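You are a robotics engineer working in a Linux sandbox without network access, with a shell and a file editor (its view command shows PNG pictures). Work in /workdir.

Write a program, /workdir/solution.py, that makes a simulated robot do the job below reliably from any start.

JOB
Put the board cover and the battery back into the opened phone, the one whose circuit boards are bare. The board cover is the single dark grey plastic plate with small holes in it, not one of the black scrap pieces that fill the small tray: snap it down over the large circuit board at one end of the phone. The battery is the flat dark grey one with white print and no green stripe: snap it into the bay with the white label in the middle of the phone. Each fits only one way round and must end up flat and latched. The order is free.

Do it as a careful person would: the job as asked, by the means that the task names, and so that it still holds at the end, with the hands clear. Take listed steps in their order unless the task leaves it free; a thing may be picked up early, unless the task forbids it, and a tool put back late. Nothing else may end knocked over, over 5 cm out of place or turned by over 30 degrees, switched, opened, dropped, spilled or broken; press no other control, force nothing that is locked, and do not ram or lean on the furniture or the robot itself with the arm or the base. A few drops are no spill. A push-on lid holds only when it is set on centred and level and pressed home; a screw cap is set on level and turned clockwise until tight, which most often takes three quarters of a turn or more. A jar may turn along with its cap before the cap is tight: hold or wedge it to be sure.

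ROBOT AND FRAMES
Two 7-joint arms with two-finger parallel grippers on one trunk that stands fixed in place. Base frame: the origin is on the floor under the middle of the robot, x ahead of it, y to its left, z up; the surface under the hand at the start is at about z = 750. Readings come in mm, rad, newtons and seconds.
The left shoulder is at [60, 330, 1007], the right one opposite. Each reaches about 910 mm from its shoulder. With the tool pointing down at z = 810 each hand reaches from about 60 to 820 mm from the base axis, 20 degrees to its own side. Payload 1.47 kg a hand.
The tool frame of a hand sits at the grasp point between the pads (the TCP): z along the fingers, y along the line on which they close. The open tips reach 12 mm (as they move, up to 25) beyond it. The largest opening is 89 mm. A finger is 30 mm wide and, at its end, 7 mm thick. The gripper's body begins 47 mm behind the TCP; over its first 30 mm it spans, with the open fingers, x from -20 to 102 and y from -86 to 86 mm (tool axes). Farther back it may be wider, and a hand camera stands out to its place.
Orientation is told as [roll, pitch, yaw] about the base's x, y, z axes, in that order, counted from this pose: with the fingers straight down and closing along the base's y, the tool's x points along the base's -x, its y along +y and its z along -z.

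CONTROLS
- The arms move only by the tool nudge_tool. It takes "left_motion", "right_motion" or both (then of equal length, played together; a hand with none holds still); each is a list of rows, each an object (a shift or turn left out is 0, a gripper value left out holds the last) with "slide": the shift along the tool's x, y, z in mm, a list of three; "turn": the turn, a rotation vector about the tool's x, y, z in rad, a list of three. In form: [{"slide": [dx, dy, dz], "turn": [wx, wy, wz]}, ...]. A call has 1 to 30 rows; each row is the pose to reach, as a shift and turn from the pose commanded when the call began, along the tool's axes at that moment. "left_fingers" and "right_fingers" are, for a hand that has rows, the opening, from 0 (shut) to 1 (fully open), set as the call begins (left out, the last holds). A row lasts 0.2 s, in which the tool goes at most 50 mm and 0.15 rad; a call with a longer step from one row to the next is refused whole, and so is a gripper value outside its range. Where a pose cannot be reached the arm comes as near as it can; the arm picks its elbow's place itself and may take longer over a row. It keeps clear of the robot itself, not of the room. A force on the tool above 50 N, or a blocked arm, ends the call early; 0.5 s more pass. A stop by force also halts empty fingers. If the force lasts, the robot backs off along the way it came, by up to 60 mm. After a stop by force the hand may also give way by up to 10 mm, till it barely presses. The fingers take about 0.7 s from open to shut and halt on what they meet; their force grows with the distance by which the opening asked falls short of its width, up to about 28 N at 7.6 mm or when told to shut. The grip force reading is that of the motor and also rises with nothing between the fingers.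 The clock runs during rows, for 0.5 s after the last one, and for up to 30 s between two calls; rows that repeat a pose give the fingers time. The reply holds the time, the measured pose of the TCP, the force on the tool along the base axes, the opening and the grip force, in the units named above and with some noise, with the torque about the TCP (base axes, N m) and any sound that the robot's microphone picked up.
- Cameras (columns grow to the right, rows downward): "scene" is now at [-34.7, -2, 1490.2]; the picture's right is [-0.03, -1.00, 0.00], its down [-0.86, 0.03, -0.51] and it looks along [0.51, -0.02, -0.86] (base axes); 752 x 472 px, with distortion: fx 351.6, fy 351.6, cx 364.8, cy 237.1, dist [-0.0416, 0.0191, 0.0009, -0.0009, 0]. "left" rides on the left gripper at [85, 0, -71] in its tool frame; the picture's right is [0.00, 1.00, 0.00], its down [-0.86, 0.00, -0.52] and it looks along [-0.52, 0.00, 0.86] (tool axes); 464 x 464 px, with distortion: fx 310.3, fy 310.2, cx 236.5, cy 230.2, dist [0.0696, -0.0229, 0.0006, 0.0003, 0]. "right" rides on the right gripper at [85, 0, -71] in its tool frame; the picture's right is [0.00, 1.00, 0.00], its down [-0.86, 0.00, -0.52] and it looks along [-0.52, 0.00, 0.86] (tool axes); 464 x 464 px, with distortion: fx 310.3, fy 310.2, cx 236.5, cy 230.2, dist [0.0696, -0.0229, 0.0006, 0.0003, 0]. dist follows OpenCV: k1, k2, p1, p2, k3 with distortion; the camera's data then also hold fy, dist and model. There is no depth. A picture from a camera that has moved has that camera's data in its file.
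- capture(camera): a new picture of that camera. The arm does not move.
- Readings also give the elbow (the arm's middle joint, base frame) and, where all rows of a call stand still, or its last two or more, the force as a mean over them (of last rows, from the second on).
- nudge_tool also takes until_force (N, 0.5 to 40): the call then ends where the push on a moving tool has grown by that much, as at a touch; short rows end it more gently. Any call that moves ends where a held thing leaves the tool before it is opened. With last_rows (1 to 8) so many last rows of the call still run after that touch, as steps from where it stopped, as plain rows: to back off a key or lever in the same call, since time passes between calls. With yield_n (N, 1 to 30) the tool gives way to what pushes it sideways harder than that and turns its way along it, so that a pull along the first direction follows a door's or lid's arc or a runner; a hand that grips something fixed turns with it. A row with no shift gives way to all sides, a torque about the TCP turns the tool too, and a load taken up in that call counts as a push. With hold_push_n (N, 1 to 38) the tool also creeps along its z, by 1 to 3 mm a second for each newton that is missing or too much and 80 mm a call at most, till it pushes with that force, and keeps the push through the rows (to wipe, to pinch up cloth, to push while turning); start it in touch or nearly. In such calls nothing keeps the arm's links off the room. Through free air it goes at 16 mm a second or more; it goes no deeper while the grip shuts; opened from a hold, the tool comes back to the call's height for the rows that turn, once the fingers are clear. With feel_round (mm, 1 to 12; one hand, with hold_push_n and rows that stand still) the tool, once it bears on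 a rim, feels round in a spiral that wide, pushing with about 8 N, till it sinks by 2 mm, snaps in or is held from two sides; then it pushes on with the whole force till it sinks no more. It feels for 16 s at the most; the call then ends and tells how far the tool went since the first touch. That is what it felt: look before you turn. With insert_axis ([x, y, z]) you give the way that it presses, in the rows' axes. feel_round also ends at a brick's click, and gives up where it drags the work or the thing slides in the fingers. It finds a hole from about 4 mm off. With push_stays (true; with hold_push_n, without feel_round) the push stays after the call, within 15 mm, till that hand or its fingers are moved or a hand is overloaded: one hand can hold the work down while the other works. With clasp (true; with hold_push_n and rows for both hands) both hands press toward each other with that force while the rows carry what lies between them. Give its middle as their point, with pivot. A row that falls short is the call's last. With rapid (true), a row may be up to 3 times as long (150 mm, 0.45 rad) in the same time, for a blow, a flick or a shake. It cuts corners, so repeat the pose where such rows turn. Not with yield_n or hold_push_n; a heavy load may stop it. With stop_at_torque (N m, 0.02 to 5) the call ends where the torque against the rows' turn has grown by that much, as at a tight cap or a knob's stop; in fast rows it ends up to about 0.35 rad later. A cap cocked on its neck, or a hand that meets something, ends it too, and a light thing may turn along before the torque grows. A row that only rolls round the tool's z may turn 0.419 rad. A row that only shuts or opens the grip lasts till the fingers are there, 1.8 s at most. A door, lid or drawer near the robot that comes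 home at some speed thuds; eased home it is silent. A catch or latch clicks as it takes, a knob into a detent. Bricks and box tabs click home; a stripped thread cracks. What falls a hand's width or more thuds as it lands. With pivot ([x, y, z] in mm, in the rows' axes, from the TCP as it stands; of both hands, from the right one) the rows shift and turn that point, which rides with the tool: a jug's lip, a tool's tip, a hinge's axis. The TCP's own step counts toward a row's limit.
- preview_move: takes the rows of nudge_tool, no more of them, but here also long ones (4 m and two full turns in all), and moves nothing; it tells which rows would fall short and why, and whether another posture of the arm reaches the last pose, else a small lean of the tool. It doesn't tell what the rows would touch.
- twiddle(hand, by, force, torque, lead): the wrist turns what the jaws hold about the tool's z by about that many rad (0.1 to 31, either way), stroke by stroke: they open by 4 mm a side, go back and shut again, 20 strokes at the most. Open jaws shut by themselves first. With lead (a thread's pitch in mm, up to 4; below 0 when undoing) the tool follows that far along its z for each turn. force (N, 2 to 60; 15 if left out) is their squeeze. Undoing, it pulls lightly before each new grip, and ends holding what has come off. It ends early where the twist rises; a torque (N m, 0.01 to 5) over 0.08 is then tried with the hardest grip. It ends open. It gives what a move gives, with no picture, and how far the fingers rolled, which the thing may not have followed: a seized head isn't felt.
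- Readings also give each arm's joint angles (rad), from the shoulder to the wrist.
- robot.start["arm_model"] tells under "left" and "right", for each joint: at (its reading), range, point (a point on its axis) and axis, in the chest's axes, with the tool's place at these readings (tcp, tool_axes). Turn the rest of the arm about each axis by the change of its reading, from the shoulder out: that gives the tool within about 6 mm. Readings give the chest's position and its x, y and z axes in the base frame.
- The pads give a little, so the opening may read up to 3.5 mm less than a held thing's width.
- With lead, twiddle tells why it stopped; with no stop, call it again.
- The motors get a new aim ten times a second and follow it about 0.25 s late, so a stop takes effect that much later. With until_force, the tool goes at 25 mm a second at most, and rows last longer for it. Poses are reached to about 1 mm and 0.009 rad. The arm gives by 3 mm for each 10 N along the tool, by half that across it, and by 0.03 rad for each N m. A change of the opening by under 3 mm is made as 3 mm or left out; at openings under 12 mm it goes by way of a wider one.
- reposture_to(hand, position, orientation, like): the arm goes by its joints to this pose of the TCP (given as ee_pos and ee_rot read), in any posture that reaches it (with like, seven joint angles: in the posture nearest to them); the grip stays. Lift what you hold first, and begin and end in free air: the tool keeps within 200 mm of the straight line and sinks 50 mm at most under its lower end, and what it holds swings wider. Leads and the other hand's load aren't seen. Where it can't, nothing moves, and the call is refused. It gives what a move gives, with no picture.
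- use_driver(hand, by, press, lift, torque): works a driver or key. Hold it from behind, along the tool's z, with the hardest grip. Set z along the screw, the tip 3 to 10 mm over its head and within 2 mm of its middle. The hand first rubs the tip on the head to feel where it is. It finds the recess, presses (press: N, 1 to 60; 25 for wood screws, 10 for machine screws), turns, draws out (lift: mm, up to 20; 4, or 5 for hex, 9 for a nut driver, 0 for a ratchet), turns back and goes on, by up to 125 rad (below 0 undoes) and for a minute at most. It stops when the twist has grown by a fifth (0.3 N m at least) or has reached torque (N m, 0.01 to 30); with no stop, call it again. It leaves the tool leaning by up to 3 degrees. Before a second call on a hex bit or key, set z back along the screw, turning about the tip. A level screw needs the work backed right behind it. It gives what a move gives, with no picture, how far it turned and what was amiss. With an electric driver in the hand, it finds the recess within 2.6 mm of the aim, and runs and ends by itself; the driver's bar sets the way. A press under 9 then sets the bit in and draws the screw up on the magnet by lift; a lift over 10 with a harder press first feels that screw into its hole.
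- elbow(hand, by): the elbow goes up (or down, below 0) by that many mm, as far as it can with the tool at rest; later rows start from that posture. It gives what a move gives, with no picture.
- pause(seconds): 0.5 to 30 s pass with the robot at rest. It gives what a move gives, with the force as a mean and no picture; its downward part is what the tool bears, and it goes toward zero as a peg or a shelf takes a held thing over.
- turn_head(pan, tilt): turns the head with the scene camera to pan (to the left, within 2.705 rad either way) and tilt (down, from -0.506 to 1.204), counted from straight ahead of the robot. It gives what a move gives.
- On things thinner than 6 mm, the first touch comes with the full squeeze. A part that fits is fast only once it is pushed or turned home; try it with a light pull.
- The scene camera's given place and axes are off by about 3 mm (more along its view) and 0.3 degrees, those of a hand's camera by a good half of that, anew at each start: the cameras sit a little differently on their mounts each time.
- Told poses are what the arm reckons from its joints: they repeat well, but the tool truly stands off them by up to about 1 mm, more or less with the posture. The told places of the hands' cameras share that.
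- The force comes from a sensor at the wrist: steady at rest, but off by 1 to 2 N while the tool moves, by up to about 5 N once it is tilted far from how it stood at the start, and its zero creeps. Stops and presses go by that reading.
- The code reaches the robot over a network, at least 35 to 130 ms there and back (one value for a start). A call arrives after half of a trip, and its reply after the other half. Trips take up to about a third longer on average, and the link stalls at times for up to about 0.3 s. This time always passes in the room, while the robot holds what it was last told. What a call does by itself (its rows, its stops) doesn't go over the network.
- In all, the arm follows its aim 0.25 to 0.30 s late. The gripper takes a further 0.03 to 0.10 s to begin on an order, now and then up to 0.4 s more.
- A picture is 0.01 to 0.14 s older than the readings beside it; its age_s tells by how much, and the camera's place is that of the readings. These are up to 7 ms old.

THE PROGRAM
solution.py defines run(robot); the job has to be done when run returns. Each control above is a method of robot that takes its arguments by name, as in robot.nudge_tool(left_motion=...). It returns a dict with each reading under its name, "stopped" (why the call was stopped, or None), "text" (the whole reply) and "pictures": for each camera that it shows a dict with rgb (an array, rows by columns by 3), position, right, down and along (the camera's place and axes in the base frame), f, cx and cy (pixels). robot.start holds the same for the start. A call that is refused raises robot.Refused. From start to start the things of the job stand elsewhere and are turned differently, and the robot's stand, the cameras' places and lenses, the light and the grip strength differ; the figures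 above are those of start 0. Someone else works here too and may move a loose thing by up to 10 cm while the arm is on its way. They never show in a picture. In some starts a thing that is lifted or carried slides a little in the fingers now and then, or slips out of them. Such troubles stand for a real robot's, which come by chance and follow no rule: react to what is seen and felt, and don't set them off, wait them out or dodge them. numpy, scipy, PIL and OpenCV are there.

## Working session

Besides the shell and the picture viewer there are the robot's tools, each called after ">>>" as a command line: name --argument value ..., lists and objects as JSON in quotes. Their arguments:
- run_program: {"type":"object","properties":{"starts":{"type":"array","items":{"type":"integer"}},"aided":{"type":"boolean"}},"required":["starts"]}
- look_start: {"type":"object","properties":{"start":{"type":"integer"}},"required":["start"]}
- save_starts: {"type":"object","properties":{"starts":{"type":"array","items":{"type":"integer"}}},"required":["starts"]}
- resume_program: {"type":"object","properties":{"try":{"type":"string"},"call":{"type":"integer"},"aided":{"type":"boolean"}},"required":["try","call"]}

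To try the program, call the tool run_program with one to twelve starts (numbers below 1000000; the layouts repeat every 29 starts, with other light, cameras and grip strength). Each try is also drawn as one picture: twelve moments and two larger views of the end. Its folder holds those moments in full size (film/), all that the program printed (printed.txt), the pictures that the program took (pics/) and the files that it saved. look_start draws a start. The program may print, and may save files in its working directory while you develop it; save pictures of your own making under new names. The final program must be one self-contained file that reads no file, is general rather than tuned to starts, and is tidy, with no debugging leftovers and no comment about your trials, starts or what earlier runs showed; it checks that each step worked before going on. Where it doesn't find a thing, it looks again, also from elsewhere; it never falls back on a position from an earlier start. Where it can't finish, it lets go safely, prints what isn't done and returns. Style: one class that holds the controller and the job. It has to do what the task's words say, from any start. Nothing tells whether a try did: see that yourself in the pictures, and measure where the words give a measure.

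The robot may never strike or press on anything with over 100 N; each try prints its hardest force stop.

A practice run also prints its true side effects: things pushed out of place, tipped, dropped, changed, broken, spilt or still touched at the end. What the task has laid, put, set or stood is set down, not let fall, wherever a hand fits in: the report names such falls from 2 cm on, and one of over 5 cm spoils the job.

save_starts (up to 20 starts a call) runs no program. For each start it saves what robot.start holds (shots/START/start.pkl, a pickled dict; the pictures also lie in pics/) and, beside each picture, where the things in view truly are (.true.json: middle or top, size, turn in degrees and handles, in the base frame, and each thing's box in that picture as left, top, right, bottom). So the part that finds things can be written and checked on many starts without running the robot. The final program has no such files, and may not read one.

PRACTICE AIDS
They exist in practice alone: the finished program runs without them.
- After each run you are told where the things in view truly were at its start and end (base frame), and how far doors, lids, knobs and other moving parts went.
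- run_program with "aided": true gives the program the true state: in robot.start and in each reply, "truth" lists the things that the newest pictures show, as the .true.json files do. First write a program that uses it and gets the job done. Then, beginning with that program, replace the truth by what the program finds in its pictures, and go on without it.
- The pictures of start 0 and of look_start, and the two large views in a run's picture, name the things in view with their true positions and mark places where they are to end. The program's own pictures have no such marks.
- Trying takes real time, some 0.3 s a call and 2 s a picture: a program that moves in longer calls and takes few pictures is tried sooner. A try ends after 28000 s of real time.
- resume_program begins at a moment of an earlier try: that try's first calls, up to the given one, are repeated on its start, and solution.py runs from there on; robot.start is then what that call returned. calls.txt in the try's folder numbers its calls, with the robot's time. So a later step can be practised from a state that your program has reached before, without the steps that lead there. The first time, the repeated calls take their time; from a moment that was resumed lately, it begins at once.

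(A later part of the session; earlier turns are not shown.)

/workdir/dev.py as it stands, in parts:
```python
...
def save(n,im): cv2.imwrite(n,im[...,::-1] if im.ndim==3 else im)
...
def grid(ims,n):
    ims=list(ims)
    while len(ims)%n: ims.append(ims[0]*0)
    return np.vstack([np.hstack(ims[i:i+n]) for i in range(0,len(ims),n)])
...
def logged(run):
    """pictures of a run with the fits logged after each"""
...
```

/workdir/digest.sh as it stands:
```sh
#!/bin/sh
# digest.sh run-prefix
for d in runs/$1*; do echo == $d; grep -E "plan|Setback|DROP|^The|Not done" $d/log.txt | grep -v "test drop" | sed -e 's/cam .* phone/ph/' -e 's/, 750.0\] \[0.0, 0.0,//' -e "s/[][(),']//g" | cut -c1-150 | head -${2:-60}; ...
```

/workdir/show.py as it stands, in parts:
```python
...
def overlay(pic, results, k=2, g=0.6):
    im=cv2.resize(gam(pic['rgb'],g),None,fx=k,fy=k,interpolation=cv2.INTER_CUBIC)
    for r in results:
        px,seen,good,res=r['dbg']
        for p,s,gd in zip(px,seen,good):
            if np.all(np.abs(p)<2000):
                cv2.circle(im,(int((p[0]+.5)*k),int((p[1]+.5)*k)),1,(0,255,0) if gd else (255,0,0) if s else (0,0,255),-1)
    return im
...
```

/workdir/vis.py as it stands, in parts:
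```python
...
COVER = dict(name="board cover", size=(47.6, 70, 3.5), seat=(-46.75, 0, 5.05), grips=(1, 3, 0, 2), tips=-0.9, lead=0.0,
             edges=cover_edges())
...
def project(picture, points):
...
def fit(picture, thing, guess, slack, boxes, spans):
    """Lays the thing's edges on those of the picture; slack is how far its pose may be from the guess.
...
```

>>> run_program --starts '[10,13,14,15,16,17,18,19,20,21]'

```text
start 10: the program ran to its end; ended at 243 s after 177 calls; force stops 0; side effects: none; picture: runs/023_start10/film.png
truly, at the start (base frame, mm): opened phone middle [589.0, -6.0, 753.0], turned 172.0 degrees; curved tweezers middle [671.0, -230.0, 758.0], turned 138.0 degrees; curved tweezers leg middle [680.0, -229.0, 756.0], turned to -0.0 degrees (shut 0.0, open 6.0); charger switch middle [675.0, -399.0, 770.0], slid to 0.0 (shut 0.0, open 14.0); metal spudger middle [681.0, -180.0, 754.0], turned -158.0 degrees; blue double brush middle [688.0, -153.0, 759.0], turned -63.0 degrees; black board cover middle [540.0, 100.0, 752.0], turned 90.0 degrees; old phone battery middle [540.0, -100.0, 753.0], turned 90.0 degrees; battery charger middle [714.0, -434.0, 758.0], turned -90.0 degrees; green toothbrush middle [823.0, -304.0, 758.0], turned -13.0 degrees; small speckled brush middle [836.0, -261.0, 753.0], turned 2.0 degrees; long maroon brush middle [830.0, -276.0, 755.0], turned 0.0 degrees; red screwdriver middle [856.0, -245.0, 757.0], turned 8.0 degrees; precision screwdriver middle [744.0, -93.0, 757.0], turned -144.0 degrees; broad tweezers leg middle [837.0, -232.0, 756.0], turned to -0.0 degrees (shut 0.0, open 4.0); flat wooden brush middle [811.0, -166.0, 754.0], turned -7.0 degrees
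truly, at the end (base frame, mm): opened phone middle [595.0, -9.0, 753.0], turned 172.0 degrees; new phone battery middle [550.0, -550.0, 753.0], turned -78.0 degrees; charger switch middle [675.0, -399.0, 770.0], slid to 0.0 (shut 0.0, open 14.0); steel parts dish middle [560.0, -670.0, 771.0], turned -90.0 degrees; battery charger middle [714.0, -434.0, 758.0], turned -90.0 degrees; curved tweezers middle [671.0, -230.0, 758.0], turned 138.0 degrees; curved tweezers leg middle [680.0, -229.0, 756.0], turned to -0.0 degrees (shut 0.0, open 6.0)
truly, parts that move: curved tweezers leg turns from 0 (shut) to 6 (open) degrees: -0 at the start, -0 to -0 on the way, -0 at the end; charger switch slides from 0 (shut) to 14 (open) mm: 0 at the start, 0 to 0 on the way, 0 at the end; broad tweezers leg turns from 0 (shut) to 4 (open) degrees: -0 at the start, -0 to -0 on the way, -0 at the end; screwdriver swivel turns from 0 (shut) to 360 (open) degrees: 0 at the start, 0 to 0 on the way, 0 at the end; straight tweezers leg turns from 0 (shut) to 8 (open) degrees: -0 at the start, -0 to -0 on the way, -0 at the end; phone power key slides from 0 (shut) to 1 (open) mm: -0 at the start, -0 to -0 on the way, -0 at the end; long volume key slides from 0 (shut) to 1 (open) mm: -0 at the start, -0 to -0 on the way, -0 at the end
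The board cover is latched in the phone.
The battery is latched in the phone.

start 13: the program ran to its end; ended at 145 s after 107 calls; force stops 0; side effects: none; picture: runs/023_start13/film.png
truly, at the start (base frame, mm): opened phone middle [656.0, 44.0, 753.0], turned 140.0 degrees; old phone battery middle [540.0, -100.0, 753.0], turned 90.0 degrees; black board cover middle [540.0, 100.0, 752.0], turned 90.0 degrees; metal spudger middle [681.0, -180.0, 754.0], turned -158.0 degrees; blue double brush middle [688.0, -153.0, 759.0], turned -63.0 degrees; curved tweezers middle [671.0, -230.0, 758.0], turned 138.0 degrees; curved tweezers leg middle [680.0, -229.0, 756.0], turned to -0.0 degrees (shut 0.0, open 6.0); precision screwdriver middle [744.0, -93.0, 757.0], turned -144.0 degrees; charger switch middle [675.0, -399.0, 770.0], slid to 0.0 (shut 0.0, open 14.0); white back cover middle [768.0, 96.0, 754.0], turned 136.0 degrees
truly, at the end (base frame, mm): opened phone middle [660.0, 42.0, 753.0], turned 140.0 degrees; new phone battery middle [550.0, -550.0, 753.0], turned -78.0 degrees; charger switch middle [675.0, -399.0, 770.0], slid to 0.0 (shut 0.0, open 14.0); steel parts dish middle [560.0, -670.0, 771.0], turned -90.0 degrees; battery charger middle [714.0, -434.0, 758.0], turned -90.0 degrees; curved tweezers middle [671.0, -230.0, 758.0], turned 138.0 degrees; curved tweezers leg middle [680.0, -229.0, 756.0], turned to -0.0 degrees (shut 0.0, open 6.0)
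truly, parts that move: curved tweezers leg turns from 0 (shut) to 6 (open) degrees: -0 at the start, -0 to -0 on the way, -0 at the end; charger switch slides from 0 (shut) to 14 (open) mm: 0 at the start, 0 to 0 on the way, 0 at the end; screwdriver swivel turns from 0 (shut) to 360 (open) degrees: 0 at the start, 0 to 0 on the way, 0 at the end; phone power key slides from 0 (shut) to 1 (open) mm: -0 at the start, -0 to -0 on the way, -0 at the end; long volume key slides from 0 (shut) to 1 (open) mm: -0 at the start, -0 to -0 on the way, -0 at the end; straight tweezers leg turns from 0 (shut) to 8 (open) degrees: -0 at the start, -0 to -0 on the way, -0 at the end; broad tweezers leg turns from 0 (shut) to 4 (open) degrees: -0 at the start, -0 to -0 on the way, -0 at the end
The board cover is latched in the phone.
The battery is latched in the phone.

start 14: the program ran to its end; ended at 209 s after 141 calls; force stops 0; side effects: none; picture: runs/023_start14/film.png
truly, at the start (base frame, mm): opened phone middle [662.0, 14.0, 753.0], turned 12.0 degrees; black board cover middle [540.0, 100.0, 752.0], turned 90.0 degrees; white back cover middle [768.0, 96.0, 754.0], turned 136.0 degrees; speaker module middle [800.0, 330.0, 752.0], turned -90.0 degrees; old phone battery middle [540.0, -100.0, 753.0], turned 90.0 degrees; blue wiping cloth middle [876.0, 34.0, 770.0], its own corners [[853.0, 100.0, 751.0], [816.0, 3.0, 751.0], [905.0, -33.0, 782.0], [939.0, 63.0, 782.0]], 94% lying open; metal spudger middle [681.0, -180.0, 754.0], turned -158.0 degrees; curved tweezers middle [671.0, -230.0, 758.0], turned 138.0 degrees; curved tweezers leg middle [680.0, -229.0, 756.0], turned to -0.0 degrees (shut 0.0, open 6.0); blue double brush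 middle [688.0, -153.0, 759.0], turned -63.0 degrees; screwdriver swivel middle [800.0, -52.0, 758.0], turned to 0.0 degrees (shut 0.0, open 360.0); black desk bin middle [833.0, 502.0, 810.0], turned -90.0 degrees; precision screwdriver middle [744.0, -93.0, 757.0], turned -144.0 degrees; bottle cap middle [889.0, -75.0, 901.0], turned -90.0 degrees; alcohol bottle middle [889.0, -75.0, 850.0], turned -90.0 degrees; black plastic pin middle [833.0, -75.0, 751.0], turned -4.0 degrees
truly, at the end (base frame, mm): opened phone middle [666.0, 12.0, 753.0], turned 11.0 degrees; new phone battery middle [550.0, -550.0, 753.0], turned -78.0 degrees; charger switch middle [675.0, -399.0, 770.0], slid to 0.0 (shut 0.0, open 14.0); steel parts dish middle [560.0, -670.0, 771.0], turned -90.0 degrees; battery charger middle [714.0, -434.0, 758.0], turned -90.0 degrees; curved tweezers middle [671.0, -230.0, 758.0], turned 138.0 degrees; curved tweezers leg middle [680.0, -229.0, 756.0], turned to -0.0 degrees (shut 0.0, open 6.0)
truly, parts that move: curved tweezers leg turns from 0 (shut) to 6 (open) degrees: -0 at the start, -0 to -0 on the way, -0 at the end; screwdriver swivel turns from 0 (shut) to 360 (open) degrees: 0 at the start, 0 to 0 on the way, 0 at the end; phone power key slides from 0 (shut) to 1 (open) mm: -0 at the start, -0 to -0 on the way, -0 at the end; long volume key slides from 0 (shut) to 1 (open) mm: -0 at the start, -0 to -0 on the way, -0 at the end; straight tweezers leg turns from 0 (shut) to 8 (open) degrees: -0 at the start, -0 to -0 on the way, -0 at the end; broad tweezers leg turns from 0 (shut) to 4 (open) degrees: -0 at the start, -0 to -0 on the way, -0 at the end; charger switch slides from 0 (shut) to 14 (open) mm: 0 at the start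, 0 to 0 on the way, 0 at the end
The board cover is latched in the phone.
The battery is latched in the phone.

start 15: the program ran to its end; ended at 346 s after 262 calls; force stops 0; side effects: none; picture: runs/023_start15/film.png
truly, at the start (base frame, mm): opened phone middle [654.0, 41.0, 753.0], turned 10.0 degrees; curved tweezers middle [671.0, -230.0, 758.0], turned 138.0 degrees; curved tweezers leg middle [680.0, -229.0, 756.0], turned to -0.0 degrees (shut 0.0, open 6.0); metal spudger middle [681.0, -180.0, 754.0], turned -158.0 degrees; charger switch middle [675.0, -399.0, 770.0], slid to 0.0 (shut 0.0, open 14.0); blue double brush middle [688.0, -153.0, 759.0], turned -63.0 degrees; old phone battery middle [540.0, -100.0, 753.0], turned 90.0 degrees; battery charger middle [714.0, -434.0, 758.0], turned -90.0 degrees; black board cover middle [540.0, 100.0, 752.0], turned 90.0 degrees; green toothbrush middle [823.0, -304.0, 758.0], turned -13.0 degrees; small speckled brush middle [836.0, -261.0, 753.0], turned 2.0 degrees; long maroon brush middle [830.0, -276.0, 755.0], turned 0.0 degrees; precision screwdriver middle [744.0, -93.0, 757.0], turned -144.0 degrees; red screwdriver middle [856.0, -245.0, 757.0], turned 8.0 degrees; flat wooden brush middle [811.0, -166.0, 754.0], turned -7.0 degrees; broad tweezers leg middle [837.0, -232.0, 756.0], turned to -0.0 degrees (shut 0.0, open 4.0)
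truly, at the end (base frame, mm): opened phone middle [655.0, 40.0, 753.0], turned 11.0 degrees; new phone battery middle [550.0, -550.0, 753.0], turned -78.0 degrees; charger switch middle [675.0, -399.0, 770.0], slid to 0.0 (shut 0.0, open 14.0); steel parts dish middle [560.0, -670.0, 771.0], turned -90.0 degrees; battery charger middle [714.0, -434.0, 758.0], turned -90.0 degrees; curved tweezers middle [671.0, -230.0, 758.0], turned 138.0 degrees; curved tweezers leg middle [680.0, -229.0, 756.0], turned to -0.0 degrees (shut 0.0, open 6.0)
truly, parts that move: curved tweezers leg turns from 0 (shut) to 6 (open) degrees: -0 at the start, -0 to -0 on the way, -0 at the end; charger switch slides from 0 (shut) to 14 (open) mm: 0 at the start, 0 to 0 on the way, 0 at the end; broad tweezers leg turns from 0 (shut) to 4 (open) degrees: -0 at the start, -0 to -0 on the way, -0 at the end; screwdriver swivel turns from 0 (shut) to 360 (open) degrees: 0 at the start, 0 to 0 on the way, 0 at the end; phone power key slides from 0 (shut) to 1 (open) mm: -0 at the start, -0 to -0 on the way, -0 at the end; long volume key slides from 0 (shut) to 1 (open) mm: -0 at the start, -0 to -0 on the way, -0 at the end; straight tweezers leg turns from 0 (shut) to 8 (open) degrees: -0 at the start, -0 to -0 on the way, -0 at the end
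Not done: the board cover is not latched in the phone.
The battery is latched in the phone.

start 16: the program ran to its end; ended at 205 s after 145 calls; force stops 0; side effects: none; picture: runs/023_start16/film.png
truly, at the start (base frame, mm): opened phone middle [609.0, -17.0, 753.0], turned 160.0 degrees; curved tweezers middle [621.0, -280.0, 758.0], turned 138.0 degrees; curved tweezers leg middle [630.0, -279.0, 756.0], turned to -0.0 degrees (shut 0.0, open 6.0); metal spudger middle [631.0, -230.0, 754.0], turned -158.0 degrees; black board cover middle [490.0, 50.0, 752.0], turned 90.0 degrees; blue double brush middle [638.0, -203.0, 759.0], turned -63.0 degrees; charger switch middle [625.0, -449.0, 770.0], slid to 0.0 (shut 0.0, open 14.0); old phone battery middle [490.0, -150.0, 753.0], turned 90.0 degrees; battery charger middle [664.0, -484.0, 758.0], turned -90.0 degrees; green toothbrush middle [773.0, -354.0, 758.0], turned -13.0 degrees; precision screwdriver middle [694.0, -143.0, 757.0], turned -144.0 degrees; small speckled brush middle [786.0, -311.0, 753.0], turned 2.0 degrees; long maroon brush middle [780.0, -326.0, 755.0], turned 0.0 degrees; red screwdriver middle [806.0, -295.0, 757.0], turned 8.0 degrees; flat wooden brush middle [761.0, -216.0, 754.0], turned -7.0 degrees; broad tweezers leg middle [787.0, -282.0, 756.0], turned to -0.0 degrees (shut 0.0, open 4.0)
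truly, at the end (base frame, mm): opened phone middle [611.0, -16.0, 753.0], turned 160.0 degrees; new phone battery middle [500.0, -600.0, 753.0], turned -78.0 degrees; charger switch middle [625.0, -449.0, 770.0], slid to 0.0 (shut 0.0, open 14.0); curved tweezers middle [621.0, -280.0, 758.0], turned 138.0 degrees; curved tweezers leg middle [630.0, -279.0, 756.0], turned to -0.0 degrees (shut 0.0, open 6.0); battery charger middle [664.0, -484.0, 758.0], turned -90.0 degrees; metal spudger middle [631.0, -230.0, 754.0], turned -158.0 degrees; blue double brush middle [638.0, -203.0, 759.0], turned -63.0 degrees; steel parts dish middle [510.0, -720.0, 771.0], turned -90.0 degrees
truly, parts that move: curved tweezers leg turns from 0 (shut) to 6 (open) degrees: -0 at the start, -0 to -0 on the way, -0 at the end; charger switch slides from 0 (shut) to 14 (open) mm: 0 at the start, 0 to 0 on the way, 0 at the end; broad tweezers leg turns from 0 (shut) to 4 (open) degrees: -0 at the start, -0 to -0 on the way, -0 at the end; screwdriver swivel turns from 0 (shut) to 360 (open) degrees: 0 at the start, 0 to 0 on the way, 0 at the end; phone power key slides from 0 (shut) to 1 (open) mm: -0 at the start, -0 to -0 on the way, -0 at the end; long volume key slides from 0 (shut) to 1 (open) mm: -0 at the start, -0 to -0 on the way, -0 at the end; straight tweezers leg turns from 0 (shut) to 8 (open) degrees: -0 at the start, -0 to -0 on the way, -0 at the end
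The board cover is latched in the phone.
The battery is latched in the phone.

start 17: the program ran to its end; ended at 167 s after 115 calls; force stops 0; side effects: none; picture: runs/023_start17/film.png
truly, at the start (base frame, mm): opened phone middle [631.0, -35.0, 753.0], turned 90.0 degrees; old phone battery middle [540.0, -150.0, 753.0], turned 90.0 degrees; black board cover middle [540.0, 50.0, 752.0], turned 90.0 degrees; metal spudger middle [681.0, -230.0, 754.0], turned -158.0 degrees; curved tweezers middle [671.0, -280.0, 758.0], turned 138.0 degrees; blue double brush middle [688.0, -203.0, 759.0], turned -63.0 degrees; curved tweezers leg middle [680.0, -279.0, 756.0], turned to -0.0 degrees (shut 0.0, open 6.0); white back cover middle [768.0, 46.0, 754.0], turned 136.0 degrees; speaker module middle [800.0, 280.0, 752.0], turned -90.0 degrees; precision screwdriver middle [744.0, -143.0, 757.0], turned -144.0 degrees; charger switch middle [675.0, -449.0, 770.0], slid to 0.0 (shut 0.0, open 14.0); screwdriver swivel middle [800.0, -102.0, 758.0], turned to 0.0 degrees (shut 0.0, open 360.0); flat wooden brush middle [811.0, -216.0, 754.0], turned -7.0 degrees; big yellow screwdriver middle [870.0, -197.0, 758.0], turned -6.0 degrees; battery charger middle [714.0, -484.0, 758.0], turned -90.0 degrees
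truly, at the end (base frame, mm): opened phone middle [634.0, -36.0, 753.0], turned 90.0 degrees; new phone battery middle [550.0, -600.0, 753.0], turned -78.0 degrees; charger switch middle [675.0, -449.0, 770.0], slid to 0.0 (shut 0.0, open 14.0); curved tweezers middle [671.0, -280.0, 758.0], turned 138.0 degrees; curved tweezers leg middle [680.0, -279.0, 756.0], turned to -0.0 degrees (shut 0.0, open 6.0); metal spudger middle [681.0, -230.0, 754.0], turned -158.0 degrees; battery charger middle [714.0, -484.0, 758.0], turned -90.0 degrees
truly, parts that move: curved tweezers leg turns from 0 (shut) to 6 (open) degrees: -0 at the start, -0 to -0 on the way, -0 at the end; charger switch slides from 0 (shut) to 14 (open) mm: 0 at the start, 0 to 0 on the way, 0 at the end; screwdriver swivel turns from 0 (shut) to 360 (open) degrees: 0 at the start, 0 to 0 on the way, 0 at the end; straight tweezers leg turns from 0 (shut) to 8 (open) degrees: -0 at the start, -0 to -0 on the way, -0 at the end; phone power key slides from 0 (shut) to 1 (open) mm: -0 at the start, -0 to -0 on the way, -0 at the end; long volume key slides from 0 (shut) to 1 (open) mm: -0 at the start, -0 to -0 on the way, -0 at the end; broad tweezers leg turns from 0 (shut) to 4 (open) degrees: -0 at the start, -0 to -0 on the way, -0 at the end
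The board cover is latched in the phone.
The battery is latched in the phone.

start 18: the program ran to its end; ended at 188 s after 134 calls; force stops 0; side effects: none; picture: runs/023_start18/film.png
truly, at the start (base frame, mm): opened phone middle [618.0, 128.0, 753.0], turned -92.0 degrees; curved tweezers middle [671.0, -180.0, 758.0], turned 138.0 degrees; curved tweezers leg middle [681.0, -179.0, 756.0], turned to -0.0 degrees (shut 0.0, open 6.0); metal spudger middle [681.0, -130.0, 754.0], turned -158.0 degrees; old phone battery middle [540.0, -50.0, 753.0], turned 90.0 degrees; blue double brush middle [688.0, -103.0, 759.0], turned -63.0 degrees; charger switch middle [675.0, -349.0, 770.0], slid to 0.0 (shut 0.0, open 14.0); precision screwdriver middle [744.0, -43.0, 757.0], turned -144.0 degrees; flat wooden brush middle [811.0, -116.0, 754.0], turned -7.0 degrees; long volume key middle [583.0, 177.0, 754.0], slid to -0.0 (shut 0.0, open 1.0); small speckled brush middle [836.0, -211.0, 753.0], turned 2.0 degrees; battery charger middle [714.0, -384.0, 758.0], turned -90.0 degrees; green toothbrush middle [823.0, -254.0, 758.0], turned -13.0 degrees; red screwdriver middle [856.0, -195.0, 757.0], turned 8.0 degrees; phone power key middle [582.0, 161.0, 754.0], slid to -0.0 (shut 0.0, open 1.0); long maroon brush middle [831.0, -226.0, 755.0], turned 0.0 degrees
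truly, at the end (base frame, mm): opened phone middle [621.0, 127.0, 753.0], turned -92.0 degrees; new phone battery middle [550.0, -500.0, 753.0], turned -78.0 degrees; steel parts dish middle [560.0, -620.0, 771.0], turned -90.0 degrees; charger switch middle [675.0, -349.0, 770.0], slid to 0.0 (shut 0.0, open 14.0); long volume key middle [585.0, 175.0, 754.0], slid to -0.0 (shut 0.0, open 1.0); phone power key middle [585.0, 160.0, 754.0], slid to -0.0 (shut 0.0, open 1.0); black board cover middle [622.0, 173.0, 757.0], turned -91.0 degrees; battery charger middle [714.0, -384.0, 758.0], turned -90.0 degrees
truly, parts that move: curved tweezers leg turns from 0 (shut) to 6 (open) degrees: -0 at the start, -0 to -0 on the way, -0 at the end; charger switch slides from 0 (shut) to 14 (open) mm: 0 at the start, 0 to 0 on the way, 0 at the end; long volume key slides from 0 (shut) to 1 (open) mm: -0 at the start, -0 to -0 on the way, -0 at the end; phone power key slides from 0 (shut) to 1 (open) mm: -0 at the start, -0 to -0 on the way, -0 at the end; screwdriver swivel turns from 0 (shut) to 360 (open) degrees: 0 at the start, 0 to 0 on the way, 0 at the end; straight tweezers leg turns from 0 (shut) to 8 (open) degrees: -0 at the start, -0 to -0 on the way, -0 at the end; broad tweezers leg turns from 0 (shut) to 4 (open) degrees: -0 at the start, -0 to -0 on the way, -0 at the end
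The board cover is latched in the phone.
The battery is latched in the phone.

start 19: the program ran to its end; ended at 250 s after 200 calls; force stops 0; side effects: none; picture: runs/023_start19/film.png
truly, at the start (base frame, mm): opened phone middle [659.0, -15.0, 753.0], turned 31.0 degrees; black board cover middle [540.0, 50.0, 752.0], turned 90.0 degrees; old phone battery middle [540.0, -150.0, 753.0], turned 90.0 degrees; curved tweezers middle [671.0, -280.0, 758.0], turned 138.0 degrees; curved tweezers leg middle [680.0, -279.0, 756.0], turned to -0.0 degrees (shut 0.0, open 6.0); metal spudger middle [681.0, -230.0, 754.0], turned -158.0 degrees; blue double brush middle [688.0, -203.0, 759.0], turned -63.0 degrees; white back cover middle [768.0, 46.0, 754.0], turned 136.0 degrees; speaker module middle [800.0, 280.0, 752.0], turned -90.0 degrees; battery charger middle [714.0, -484.0, 758.0], turned -90.0 degrees; new phone battery middle [550.0, -600.0, 753.0], turned -78.0 degrees; precision screwdriver middle [744.0, -143.0, 757.0], turned -144.0 degrees; flat wooden brush middle [811.0, -216.0, 754.0], turned -7.0 degrees; green toothbrush middle [823.0, -354.0, 758.0], turned -13.0 degrees; small speckled brush middle [836.0, -311.0, 753.0], turned 2.0 degrees; long maroon brush middle [830.0, -326.0, 755.0], turned 0.0 degrees
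truly, at the end (base frame, mm): opened phone middle [663.0, -14.0, 753.0], turned 31.0 degrees; new phone battery middle [550.0, -600.0, 753.0], turned -78.0 degrees; charger switch middle [675.0, -449.0, 770.0], slid to 0.0 (shut 0.0, open 14.0); curved tweezers middle [671.0, -280.0, 758.0], turned 138.0 degrees; curved tweezers leg middle [680.0, -279.0, 756.0], turned to -0.0 degrees (shut 0.0, open 6.0); metal spudger middle [681.0, -230.0, 754.0], turned -158.0 degrees; battery charger middle [714.0, -484.0, 758.0], turned -90.0 degrees
truly, parts that move: curved tweezers leg turns from 0 (shut) to 6 (open) degrees: -0 at the start, -0 to -0 on the way, -0 at the end; screwdriver swivel turns from 0 (shut) to 360 (open) degrees: 0 at the start, 0 to 0 on the way, 0 at the end; phone power key slides from 0 (shut) to 1 (open) mm: -0 at the start, -0 to -0 on the way, -0 at the end; long volume key slides from 0 (shut) to 1 (open) mm: -0 at the start, -0 to -0 on the way, -0 at the end; straight tweezers leg turns from 0 (shut) to 8 (open) degrees: -0 at the start, -0 to -0 on the way, -0 at the end; broad tweezers leg turns from 0 (shut) to 4 (open) degrees: -0 at the start, -0 to -0 on the way, -0 at the end; charger switch slides from 0 (shut) to 14 (open) mm: 0 at the start, 0 to 0 on the way, 0 at the end
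The board cover is latched in the phone.
The battery is latched in the phone.

start 20: the program ran to its end; ended at 156 s after 106 calls; force stops 0; side effects: none; picture: runs/023_start20/film.png
truly, at the start (base frame, mm): opened phone middle [531.0, -42.0, 753.0], turned 29.0 degrees; curved tweezers leg middle [630.0, -279.0, 756.0], turned to -0.0 degrees (shut 0.0, open 6.0); curved tweezers middle [621.0, -280.0, 758.0], turned 138.0 degrees; metal spudger middle [631.0, -230.0, 754.0], turned -158.0 degrees; blue double brush middle [638.0, -203.0, 759.0], turned -63.0 degrees; charger switch middle [625.0, -449.0, 770.0], slid to 0.0 (shut 0.0, open 14.0); black board cover middle [490.0, 50.0, 752.0], turned 90.0 degrees; old phone battery middle [490.0, -150.0, 753.0], turned 90.0 degrees; green toothbrush middle [773.0, -354.0, 758.0], turned -13.0 degrees; small speckled brush middle [786.0, -311.0, 753.0], turned 2.0 degrees; red screwdriver middle [806.0, -295.0, 757.0], turned 8.0 degrees; flat wooden brush middle [761.0, -216.0, 754.0], turned -7.0 degrees; long maroon brush middle [780.0, -326.0, 755.0], turned 0.0 degrees; precision screwdriver middle [694.0, -143.0, 757.0], turned -144.0 degrees; broad tweezers leg middle [787.0, -282.0, 756.0], turned to -0.0 degrees (shut 0.0, open 4.0); bottle cap middle [839.0, -125.0, 901.0], turned -90.0 degrees
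truly, at the end (base frame, mm): opened phone middle [535.0, -43.0, 753.0], turned 29.0 degrees; new phone battery middle [500.0, -600.0, 753.0], turned -78.0 degrees; charger switch middle [625.0, -449.0, 770.0], slid to 0.0 (shut 0.0, open 14.0); curved tweezers middle [621.0, -280.0, 758.0], turned 138.0 degrees; curved tweezers leg middle [630.0, -279.0, 756.0], turned to -0.0 degrees (shut 0.0, open 6.0); battery charger middle [664.0, -484.0, 758.0], turned -90.0 degrees; metal spudger middle [631.0, -230.0, 754.0], turned -158.0 degrees; long volume key middle [511.0, -98.0, 754.0], slid to -0.0 (shut 0.0, open 1.0); blue double brush middle [638.0, -203.0, 759.0], turned -63.0 degrees; steel parts dish middle [510.0, -720.0, 771.0], turned -90.0 degrees; black board cover middle [494.0, -65.0, 757.0], turned 29.0 degrees
truly, parts that move: curved tweezers leg turns from 0 (shut) to 6 (open) degrees: -0 at the start, -0 to -0 on the way, -0 at the end; charger switch slides from 0 (shut) to 14 (open) mm: 0 at the start, 0 to 0 on the way, 0 at the end; broad tweezers leg turns from 0 (shut) to 4 (open) degrees: -0 at the start, -0 to -0 on the way, -0 at the end; phone power key slides from 0 (shut) to 1 (open) mm: -0 at the start, -0 to -0 on the way, -0 at the end; long volume key slides from 0 (shut) to 1 (open) mm: -0 at the start, -0 to -0 on the way, -0 at the end; screwdriver swivel turns from 0 (shut) to 360 (open) degrees: 0 at the start, 0 to 0 on the way, 0 at the end; straight tweezers leg turns from 0 (shut) to 8 (open) degrees: -0 at the start, -0 to -0 on the way, -0 at the end
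The board cover is latched in the phone.
The battery is latched in the phone.

start 21: the program ran to its end; ended at 170 s after 124 calls; force stops 0; side effects: none; picture: runs/023_start21/film.png
truly, at the start (base frame, mm): opened phone middle [587.0, 12.0, 753.0], turned -169.0 degrees; curved tweezers middle [671.0, -230.0, 758.0], turned 138.0 degrees; curved tweezers leg middle [680.0, -229.0, 756.0], turned to -0.0 degrees (shut 0.0, open 6.0); metal spudger middle [681.0, -180.0, 754.0], turned -158.0 degrees; blue double brush middle [688.0, -153.0, 759.0], turned -63.0 degrees; charger switch middle [675.0, -399.0, 770.0], slid to 0.0 (shut 0.0, open 14.0); old phone battery middle [540.0, -100.0, 753.0], turned 90.0 degrees; black board cover middle [540.0, 100.0, 752.0], turned 90.0 degrees; precision screwdriver middle [744.0, -93.0, 757.0], turned -144.0 degrees; battery charger middle [714.0, -434.0, 758.0], turned -90.0 degrees; green toothbrush middle [823.0, -304.0, 758.0], turned -13.0 degrees; flat wooden brush middle [811.0, -166.0, 754.0], turned -7.0 degrees; small speckled brush middle [836.0, -261.0, 753.0], turned 2.0 degrees; red screwdriver middle [856.0, -245.0, 757.0], turned 8.0 degrees; long maroon brush middle [830.0, -276.0, 755.0], turned 0.0 degrees; broad tweezers leg middle [837.0, -232.0, 756.0], turned to -0.0 degrees (shut 0.0, open 4.0)
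truly, at the end (base frame, mm): opened phone middle [590.0, 10.0, 753.0], turned -169.0 degrees; new phone battery middle [550.0, -550.0, 753.0], turned -78.0 degrees; charger switch middle [675.0, -399.0, 770.0], slid to 0.0 (shut 0.0, open 14.0); steel parts dish middle [560.0, -670.0, 771.0], turned -90.0 degrees; battery charger middle [714.0, -434.0, 758.0], turned -90.0 degrees; curved tweezers middle [671.0, -230.0, 758.0], turned 138.0 degrees; curved tweezers leg middle [680.0, -229.0, 756.0], turned to -0.0 degrees (shut 0.0, open 6.0)
truly, parts that move: curved tweezers leg turns from 0 (shut) to 6 (open) degrees: -0 at the start, -0 to -0 on the way, -0 at the end; charger switch slides from 0 (shut) to 14 (open) mm: 0 at the start, 0 to 0 on the way, 0 at the end; broad tweezers leg turns from 0 (shut) to 4 (open) degrees: -0 at the start, -0 to -0 on the way, -0 at the end; long volume key slides from 0 (shut) to 1 (open) mm: -0 at the start, -0 to -0 on the way, -0 at the end; screwdriver swivel turns from 0 (shut) to 360 (open) degrees: 0 at the start, 0 to 0 on the way, 0 at the end; phone power key slides from 0 (shut) to 1 (open) mm: -0 at the start, -0 to -0 on the way, -0 at the end; straight tweezers leg turns from 0 (shut) to 8 (open) degrees: -0 at the start, -0 to -0 on the way, -0 at the end
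The board cover is latched in the phone.
The battery is latched in the phone.
```

```bash
cd /workdir; ./digest.sh 023 | grep -v "^The"
```

```text
== runs/023_start10
  plan left 1 0 tips -inf offset 110.34 -97.73 -5.05 0.0 0.0 -82.09 ph 588.04 -7.81 171.9
Setback: the board cover has shifted in the fingers
  plan left 1 0 tips -inf offset 110.75 -96.33 -5.05 0.0 0.0 -81.76 ph 588.56 -6.51 171.92
Setback: the board cover has shifted in the fingers
  plan left 1 0 tips -inf offset 110.77 -96.83 -5.05 0.0 0.0 -81.93 ph 588.85 -7.0 171.9
  plan left 0 0 tips -inf offset 25.74 99.27 -3.2 0.0 0.0 -82.1 ph 592.32 -7.56 171.96
== runs/023_start13
  plan left 1 0 tips -inf offset 172.07 30.5 -5.05 0.0 0.0 -50.3 ph 656.51 44.96 140.58
  plan left 0 0 tips -inf offset -14.2 185.43 -3.2 0.0 0.0 -50.35 ph 658.05 43.88 140.65
== runs/023_start14
  plan left 1 0 tips -inf offset -55.66 108.44 -5.05 0.0 0.0 78.4 ph 662.56 13.79 11.58
Setback: the board cover slipped out of the fingers
  plan left 3 0 tips -inf offset -52.69 108.77 -5.05 0.0 0.0 11.25 ph 662.19 14.05 11.61
  plan left 2 0 tips -inf offset -157.44 -85.7 -3.2 0.0 0.0 78.44 ph 663.72 12.13 11.62
Setback: the battery slipped out of the fingers
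  plan left 0 0 tips -inf offset -161.05 -84.99 -3.2 0.0 0.0 74.58 ph 663.92 12.12 11.56
== runs/023_start15
  plan left 1 0 tips -inf offset -55.55 78.39 -5.05 0.0 0.0 79.57 ph 653.54 40.25 10.29
Setback: the board cover has shifted in the fingers
  plan left 1 0 tips -inf offset -55.34 76.83 -5.05 0.0 0.0 79.43 ph 653.59 40.56 10.32
Setback: the board cover has shifted in the fingers
  plan left 1 0 tips -inf offset -55.76 77.38 -5.05 0.0 0.0 79.84 ph 653.57 41.13 10.3
Setback: the board cover has shifted in the fingers
  plan left 1 0 tips -inf offset -55.37 76.99 -5.05 0.0 0.0 79.63 ph 653.64 40.53 10.3
Setback: the board cover has shifted in the fingers
  plan left 1 0 tips -inf offset -55.22 77.1 -5.05 0.0 0.0 79.44 ph 653.5 40.76 10.32
Setback: the board cover has shifted in the fingers
  plan left 1 0 tips -inf offset -55.21 76.51 -5.05 0.0 0.0 79.49 ph 653.31 41.07 10.31
Setback: the board cover has shifted in the fingers
Not done: the board cover is not latched in the phone.
  plan left 0 0 tips -inf offset -151.27 -117.53 -3.2 0.0 0.0 79.4 ph 653.2 40.86 10.49
Setback: the phone is no longer under the hand
== runs/023_start16
  plan left 1 0 tips -inf offset 181.28 -22.57 -5.05 0.0 0.0 -70.42 ph 606.8 -18.72 160.33
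  plan right 0 0 tips -inf offset 52.55 167.47 -3.2 0.0 0.0 -70.32 ph 609.67 -15.4 160.38
Setback: the battery slipped out of the fingers
  plan right 0 0 tips -inf offset 54.23 165.05 -3.2 0.0 0.0 -70.19 ph 608.97 -17.06 160.41
Setback: the battery slipped out of the fingers
  plan right 0 0 tips -inf offset 56.03 165.09 -3.2 0.0 0.0 -71.18 ph 609.32 -17.31 160.43
== runs/023_start17
  plan left 1 5 tips -inf offset 131.4 91.23 -5.05 0.0 0.0 0.14 ph 630.71 -32.68 89.91
  plan right 0 0 tips -inf offset -126.38 92.17 -3.2 0.0 0.0 0.04 ph 633.38 -37.02 89.92
== runs/023_start18
  plan left 3 0 tips -inf offset 30.5 -79.93 -5.05 0.0 0.0 -178.15 ph 618.84 129.05 -91.74
  plan left 0 0 tips -inf offset 165.32 -75.86 -3.2 0.0 0.0 -177.88 ph 620.95 127.11 -91.96
Setback: the battery slipped out of the fingers
  plan left 0 0 tips -inf offset 163.58 -71.16 -3.2 0.0 0.0 -128.58 ph 620.53 126.65 -92.03
== runs/023_start19
  plan left 1 0 tips -inf offset -21.11 117.25 -5.05 0.0 0.0 58.69 ph 664.24 -15.55 31.47
Setback: the board cover is no longer under the hand
  plan left 1 0 tips -inf offset -20.82 117.85 -5.05 0.0 0.0 58.61 ph 654.16 -14.89 31.52
Setback: the board cover has shifted in the fingers
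  plan left 1 0 tips -inf offset -13.13 110.36 -5.05 0.0 0.0 58.8 ph 654.0 -15.22 31.52
Setback: the board cover slipped out of the fingers
  plan left 1 0 tips -inf offset -11.31 111.39 -5.05 0.0 0.0 23.94 ph 655.15 -11.74 31.51
Setback: the board cover slipped out of the fingers
  plan left 1 25 tips -inf offset -6.75 31.36 -1.05 -4.32 -0.4 -1.35 ph 656.24 -10.68 31.46
  plan right 2 0 tips -inf offset -187.72 -56.61 -3.2 0.0 0.0 58.75 ph 658.63 -11.29 31.17
== runs/023_start20
  plan left 1 0 tips -inf offset 54.9 100.47 -5.05 0.0 0.0 61.35 ph 527.75 -42.63 28.73
  plan right 2 0 tips -inf offset -106.45 -70.95 -3.2 0.0 0.0 60.83 ph 534.07 -45.97 28.85
== runs/023_start21
  plan left 1 0 tips -inf offset 76.47 -94.87 -5.05 0.0 0.0 -100.9 ph 586.49 11.18 -169.12
  plan left 0 0 tips -inf offset 54.65 101.38 -3.2 0.0 0.0 -100.81 ph 587.98 11.71 -169.11
Setback: the battery slipped out of the fingers
  plan left 0 0 tips -inf offset 55.43 99.96 -3.2 0.0 0.0 -86.5 ph 589.27 10.58 -169.13
```

```bash
cd /workdir && grep -B16 -m1 "has shifted" runs/023_start15/log.txt | cut -c1-170; echo; grep -E "sight" runs/023_start15/log.txt | cut -c1-170; echo;  grep -B5 "has shifted" runs/023_start10/log.txt runs/023_start19/log.txt -h | cut -c1-170; echo; grep -B8 "no longer" runs/023_start15/log.txt runs/023_start19/log.txt -h | cut -c1-170
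```

```text
    mv l [539.7, 100.0, 772.6] [0.0, -0.001, 3.138] Fz -0.2 w 58.0  
    mv l [540.0, 100.0, 773.4] [-0.002, 0.0, 3.138] Fz 2.9 w 47.5  
    picture [624.8, 99.9, 844.2]
      fit d cover [539.71, 100.95, 749.79] [0.27, 0.07, 89.92] seen 288 o 0.85 m 0.60 True
    mv l [539.9, 100.3, 790.3] [-0.002, 0.0, 3.138] Fz 0.0 w 47.5  
[42] set_in board cover
[42] line_up board cover
    mv l [539.4, 100.2, 791.5] [0.0, 0.0, 1.751] Fz 0.2 w 47.5  
    mv l [607.4, 31.3, 792.1] [0.0, 0.0, 1.751] Fz 0.0 w 47.5  
    mv l [607.5, 31.2, 790.7] [0.0, 0.0, 1.751] Fz 0.0 w 47.5  
    mv l [607.6, 31.2, 792.0] [0.0, 0.0, 1.751] Fz 0.1 w 47.5  
    picture [621.5, -52.5, 862.9]
      fit d cover [606.83, 31.44, 768.5] [1.01, -0.37, 10.66] seen 288 o 0.19 m 0.47 False
      fit phone [653.26, 40.81, 749.85] [-0.03, 0.07, 10.34] seen 87 o 0.00 m 0.97 True
      fit phone [653.26, 40.81, 749.85] [-0.03, 0.07, 10.34] seen 87 o 0.00 m 0.97 True
  sight d cover [False, True] offset [0.09, -0.98, 13.64] [0.03, 0.05, 0.12] held [0.3, 0.0, -23.4] [0.0, 0.11, -89.87]
Setback: the board cover has shifted in the fingers

  sight d cover [False, True] offset [0.09, -0.98, 13.64] [0.03, 0.05, 0.12] held [0.3, 0.0, -23.4] [0.0, 0.11, -89.87]
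  sight d cover [False, True] offset [-0.23, 0.36, 13.42] [0.19, -0.24, -0.1] held [0.15, 0.0, -23.4] [-0.0, -0.17, -89.9]
  sight d cover [False, True] offset [0.49, 0.31, 13.43] [-0.03, -0.02, -0.06] held [0.53, 0.0, -23.6] [-0.0, -0.17, -89.94]
  sight d cover [False, True] offset [0.7, -0.49, 12.87] [-0.1, 0.2, -0.17] held [0.05, 0.0, -23.7] [0.0, 0.0, -89.95]
  sight d cover [False, True] offset [-0.78, 0.06, 12.89] [-0.0, -0.21, -0.23] held [0.36, 0.0, -23.7] [0.0, -0.11, -90.07]
  sight d cover [False, True] offset [-0.49, -0.22, 12.84] [0.05, -0.08, -0.15] held [0.05, 0.0, -23.4] [-0.11, -0.0, -90.09]
  sight battery [True, False] offset [-0.69, -0.35, 13.95] [0.33, 0.02, 0.19] held [-0.51, 0.03, -22.75] [0.27, -0.1, -0.2]
  sight battery [True, True] offset [0.12, 0.03, 1.15] [0.02, 0.04, 0.15] held 
  sight battery [True, True] offset [0.11, -0.02, -0.03] [-0.01, 0.11, 0.01] held 

    picture [646.8, 70.9, 854.8]
      fit d cover [635.14, -12.24, 761.67] [-0.59, -0.15, 172.09] seen 288 o 0.21 m 0.59 False
      fit phone [588.69, -6.04, 750.27] [0.05, -0.09, 171.99] seen 74 o 0.00 m 1.00 True
      fit phone [588.69, -6.04, 750.27] [0.05, -0.09, 171.99] seen 74 o 0.00 m 1.00 True
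  sight d cover [False, True] offset [-0.4, 0.34, 5.74] [-0.2, 0.03, 0.03] held [-0.7, 0.46, -23.52] [-0.04, -0.28, -90.34]
Setback: the board cover has shifted in the fingers
--
    picture [648.3, 72.4, 854.4]
      fit d cover [635.39, -12.41, 761.39] [-0.22, -0.32, 171.64] seen 288 o 0.22 m 0.56 False
      fit phone [589.05, -6.16, 750.29] [0.03, -0.05, 172.02] seen 71 o 0.00 m 1.00 True
      fit phone [589.05, -6.16, 750.29] [0.03, -0.05, 172.02] seen 71 o 0.00 m 1.00 True
  sight d cover [False, True] offset [-0.23, 0.0, 5.78] [-0.11, -0.06, -0.26] held [0.56, 0.53, -23.13] [-0.19, -0.23, -90.04]
Setback: the board cover has shifted in the fingers
--
    picture [659.9, -109.2, 859.7]
      fit d cover [615.68, -34.95, 760.66] [-0.03, -1.06, 31.46] seen 288 o 0.43 m 0.58 False
      fit phone [656.26, -10.69, 750.26] [-0.04, 0.03, 31.53] seen 70 o 0.00 m 1.00 True
      fit phone [656.26, -10.69, 750.26] [-0.04, 0.03, 31.53] seen 70 o 0.00 m 1.00 True
  sight d cover [False, True] offset [-0.5, 0.46, 5.7] [-0.34, -0.66, -0.09] held [1.17, -0.21, -23.07] [-0.5, -0.34, -89.97]
Setback: the board cover has shifted in the fingers

    picture [583.2, 27.3, 860.9]
      fit battery [666.35, 42.95, 767.15] [0.33, 0.02, 10.68] seen 193 o 0.46 m 0.91 True
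      fit phone [650.18, 44.28, 751.56] [-0.0, -0.0, 11.53] seen 0 o 0.35 m 0.00 False
      fit phone [753.1, 71.41, 749.77] [0.0, 0.02, 45.59] seen 162 o 0.26 m 0.33 False
  sight battery [True, False] offset [-0.69, -0.35, 13.95] [0.33, 0.02, 0.19] held [-0.51, 0.03, -22.75] [0.27, -0.1, -0.2]
    mv l [667.6, 43.3, 777.0] [0.001, 0.002, 0.19] Fz 0.0 w 63.5 touch 3 
[318] release
    mv l [667.6, 43.3, 777.0] [0.001, 0.002, 0.19] Fz -0.5 w 74.0  
Setback: the phone is no longer under the hand
--
      fit d cover [545.15, 49.02, 749.98] [0.29, -0.02, 90.16] seen 288 o 0.94 m 0.71 True
  plan ('left', (1, 0)) tips -inf offset [-21.11, 117.25, -5.05] [0.0, 0.0, 58.69] cam [0.   0.   4.25] floor 0.0 phone [664.24, -15.55, 750.0] [0.0, 0.0, 31.47]
[20] pick board cover (1, 0)
    mv l [544.8, 48.2, 814.3] [0.0, -0.003, -3.138] Fz -0.1 w 58.0  
    mv l [545.5, 50.0, 785.6] [0.0, -0.003, -3.138] Fz -0.6 w 58.0  
    mv l [545.5, 48.8, 784.3] [0.0, -0.003, -3.138] Fz -0.7 w 58.0  
    picture [630.9, 48.9, 859.9]
      fit d cover [539.69, 50.03, 750.09] [-0.01, -0.01, 90.17] seen 288 o 0.63 m 0.11 False
Setback: the board cover is no longer under the hand
```

```bash
cd /workdir && cat > /tmp/x.py <<'E'
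from vis import *
from dev import *
from show import *
ims=[]
for run in ('023_start15','023_start10','023_start19'):
    L=logged(run)
    bad=[p for p in L if any('cover' in f[0] and f[3]<0.6 for f in p['fits'])]
    for p in bad[:1]+bad[-1:]:
        n,T,o,m=[f for f in p['fits'] if 'cover' in f[0]][0]
        r=fit(p,COVER,T,(1e-3,)*3+(1e-5,)*3,[],(1.25,))
        c=project(p,T[:3,3]).astype(int)
        x0,y0=np.clip(c-115,0,464-230)
        ims.append(overlay(p,[r])[2*y0:2*y0+460,2*x0:2*x0+460]); ims.append(overlay(p,[])[2*y0:2*y0+460,2*x0:2*x0+460])
save('v/a.png',grid(ims,4))
E
python < /tmp/x.py; for d in runs/023*; do echo -n "$d "; grep -E "fit d cover" $d/log.txt | awk '{printf "%s ", $(NF-1)}'; echo; done
```

```text
runs/023_start10 0.77 0.78 0.68 0.61 0.59 0.77 0.76 0.68 0.64 0.56 0.76 0.69 0.69 0.61 0.63 0.65 0.69 0.68 
runs/023_start13 0.85 0.89 0.85 0.87 0.88 0.87 0.88 0.88 
runs/023_start14 0.86 0.84 0.80 0.86 0.91 0.85 0.83 0.82 0.79 0.86 0.91 
runs/023_start15 0.69 0.59 0.60 0.47 0.64 0.64 0.55 0.57 0.65 0.62 0.57 0.49 0.61 0.61 0.59 0.48 0.64 0.61 0.53 0.47 0.68 0.58 0.54 0.50 
runs/023_start16 0.77 0.77 0.74 0.74 0.72 0.73 0.77 0.80 
runs/023_start17 0.80 0.81 0.81 0.86 0.84 0.86 0.88 0.89 
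runs/023_start18 0.82 0.82 0.90 0.89 0.90 0.88 0.92 0.93 
runs/023_start19 0.71 0.11 0.77 0.72 0.68 0.61 0.58 0.73 0.72 0.68 0.71 0.70 0.74 0.61 0.75 0.76 0.78 0.78 0.76 0.74 
runs/023_start20 0.78 0.76 0.69 0.67 0.62 0.65 0.64 0.72 
runs/023_start21 0.78 0.83 0.77 0.74 0.74 0.75 0.79 0.81 
```

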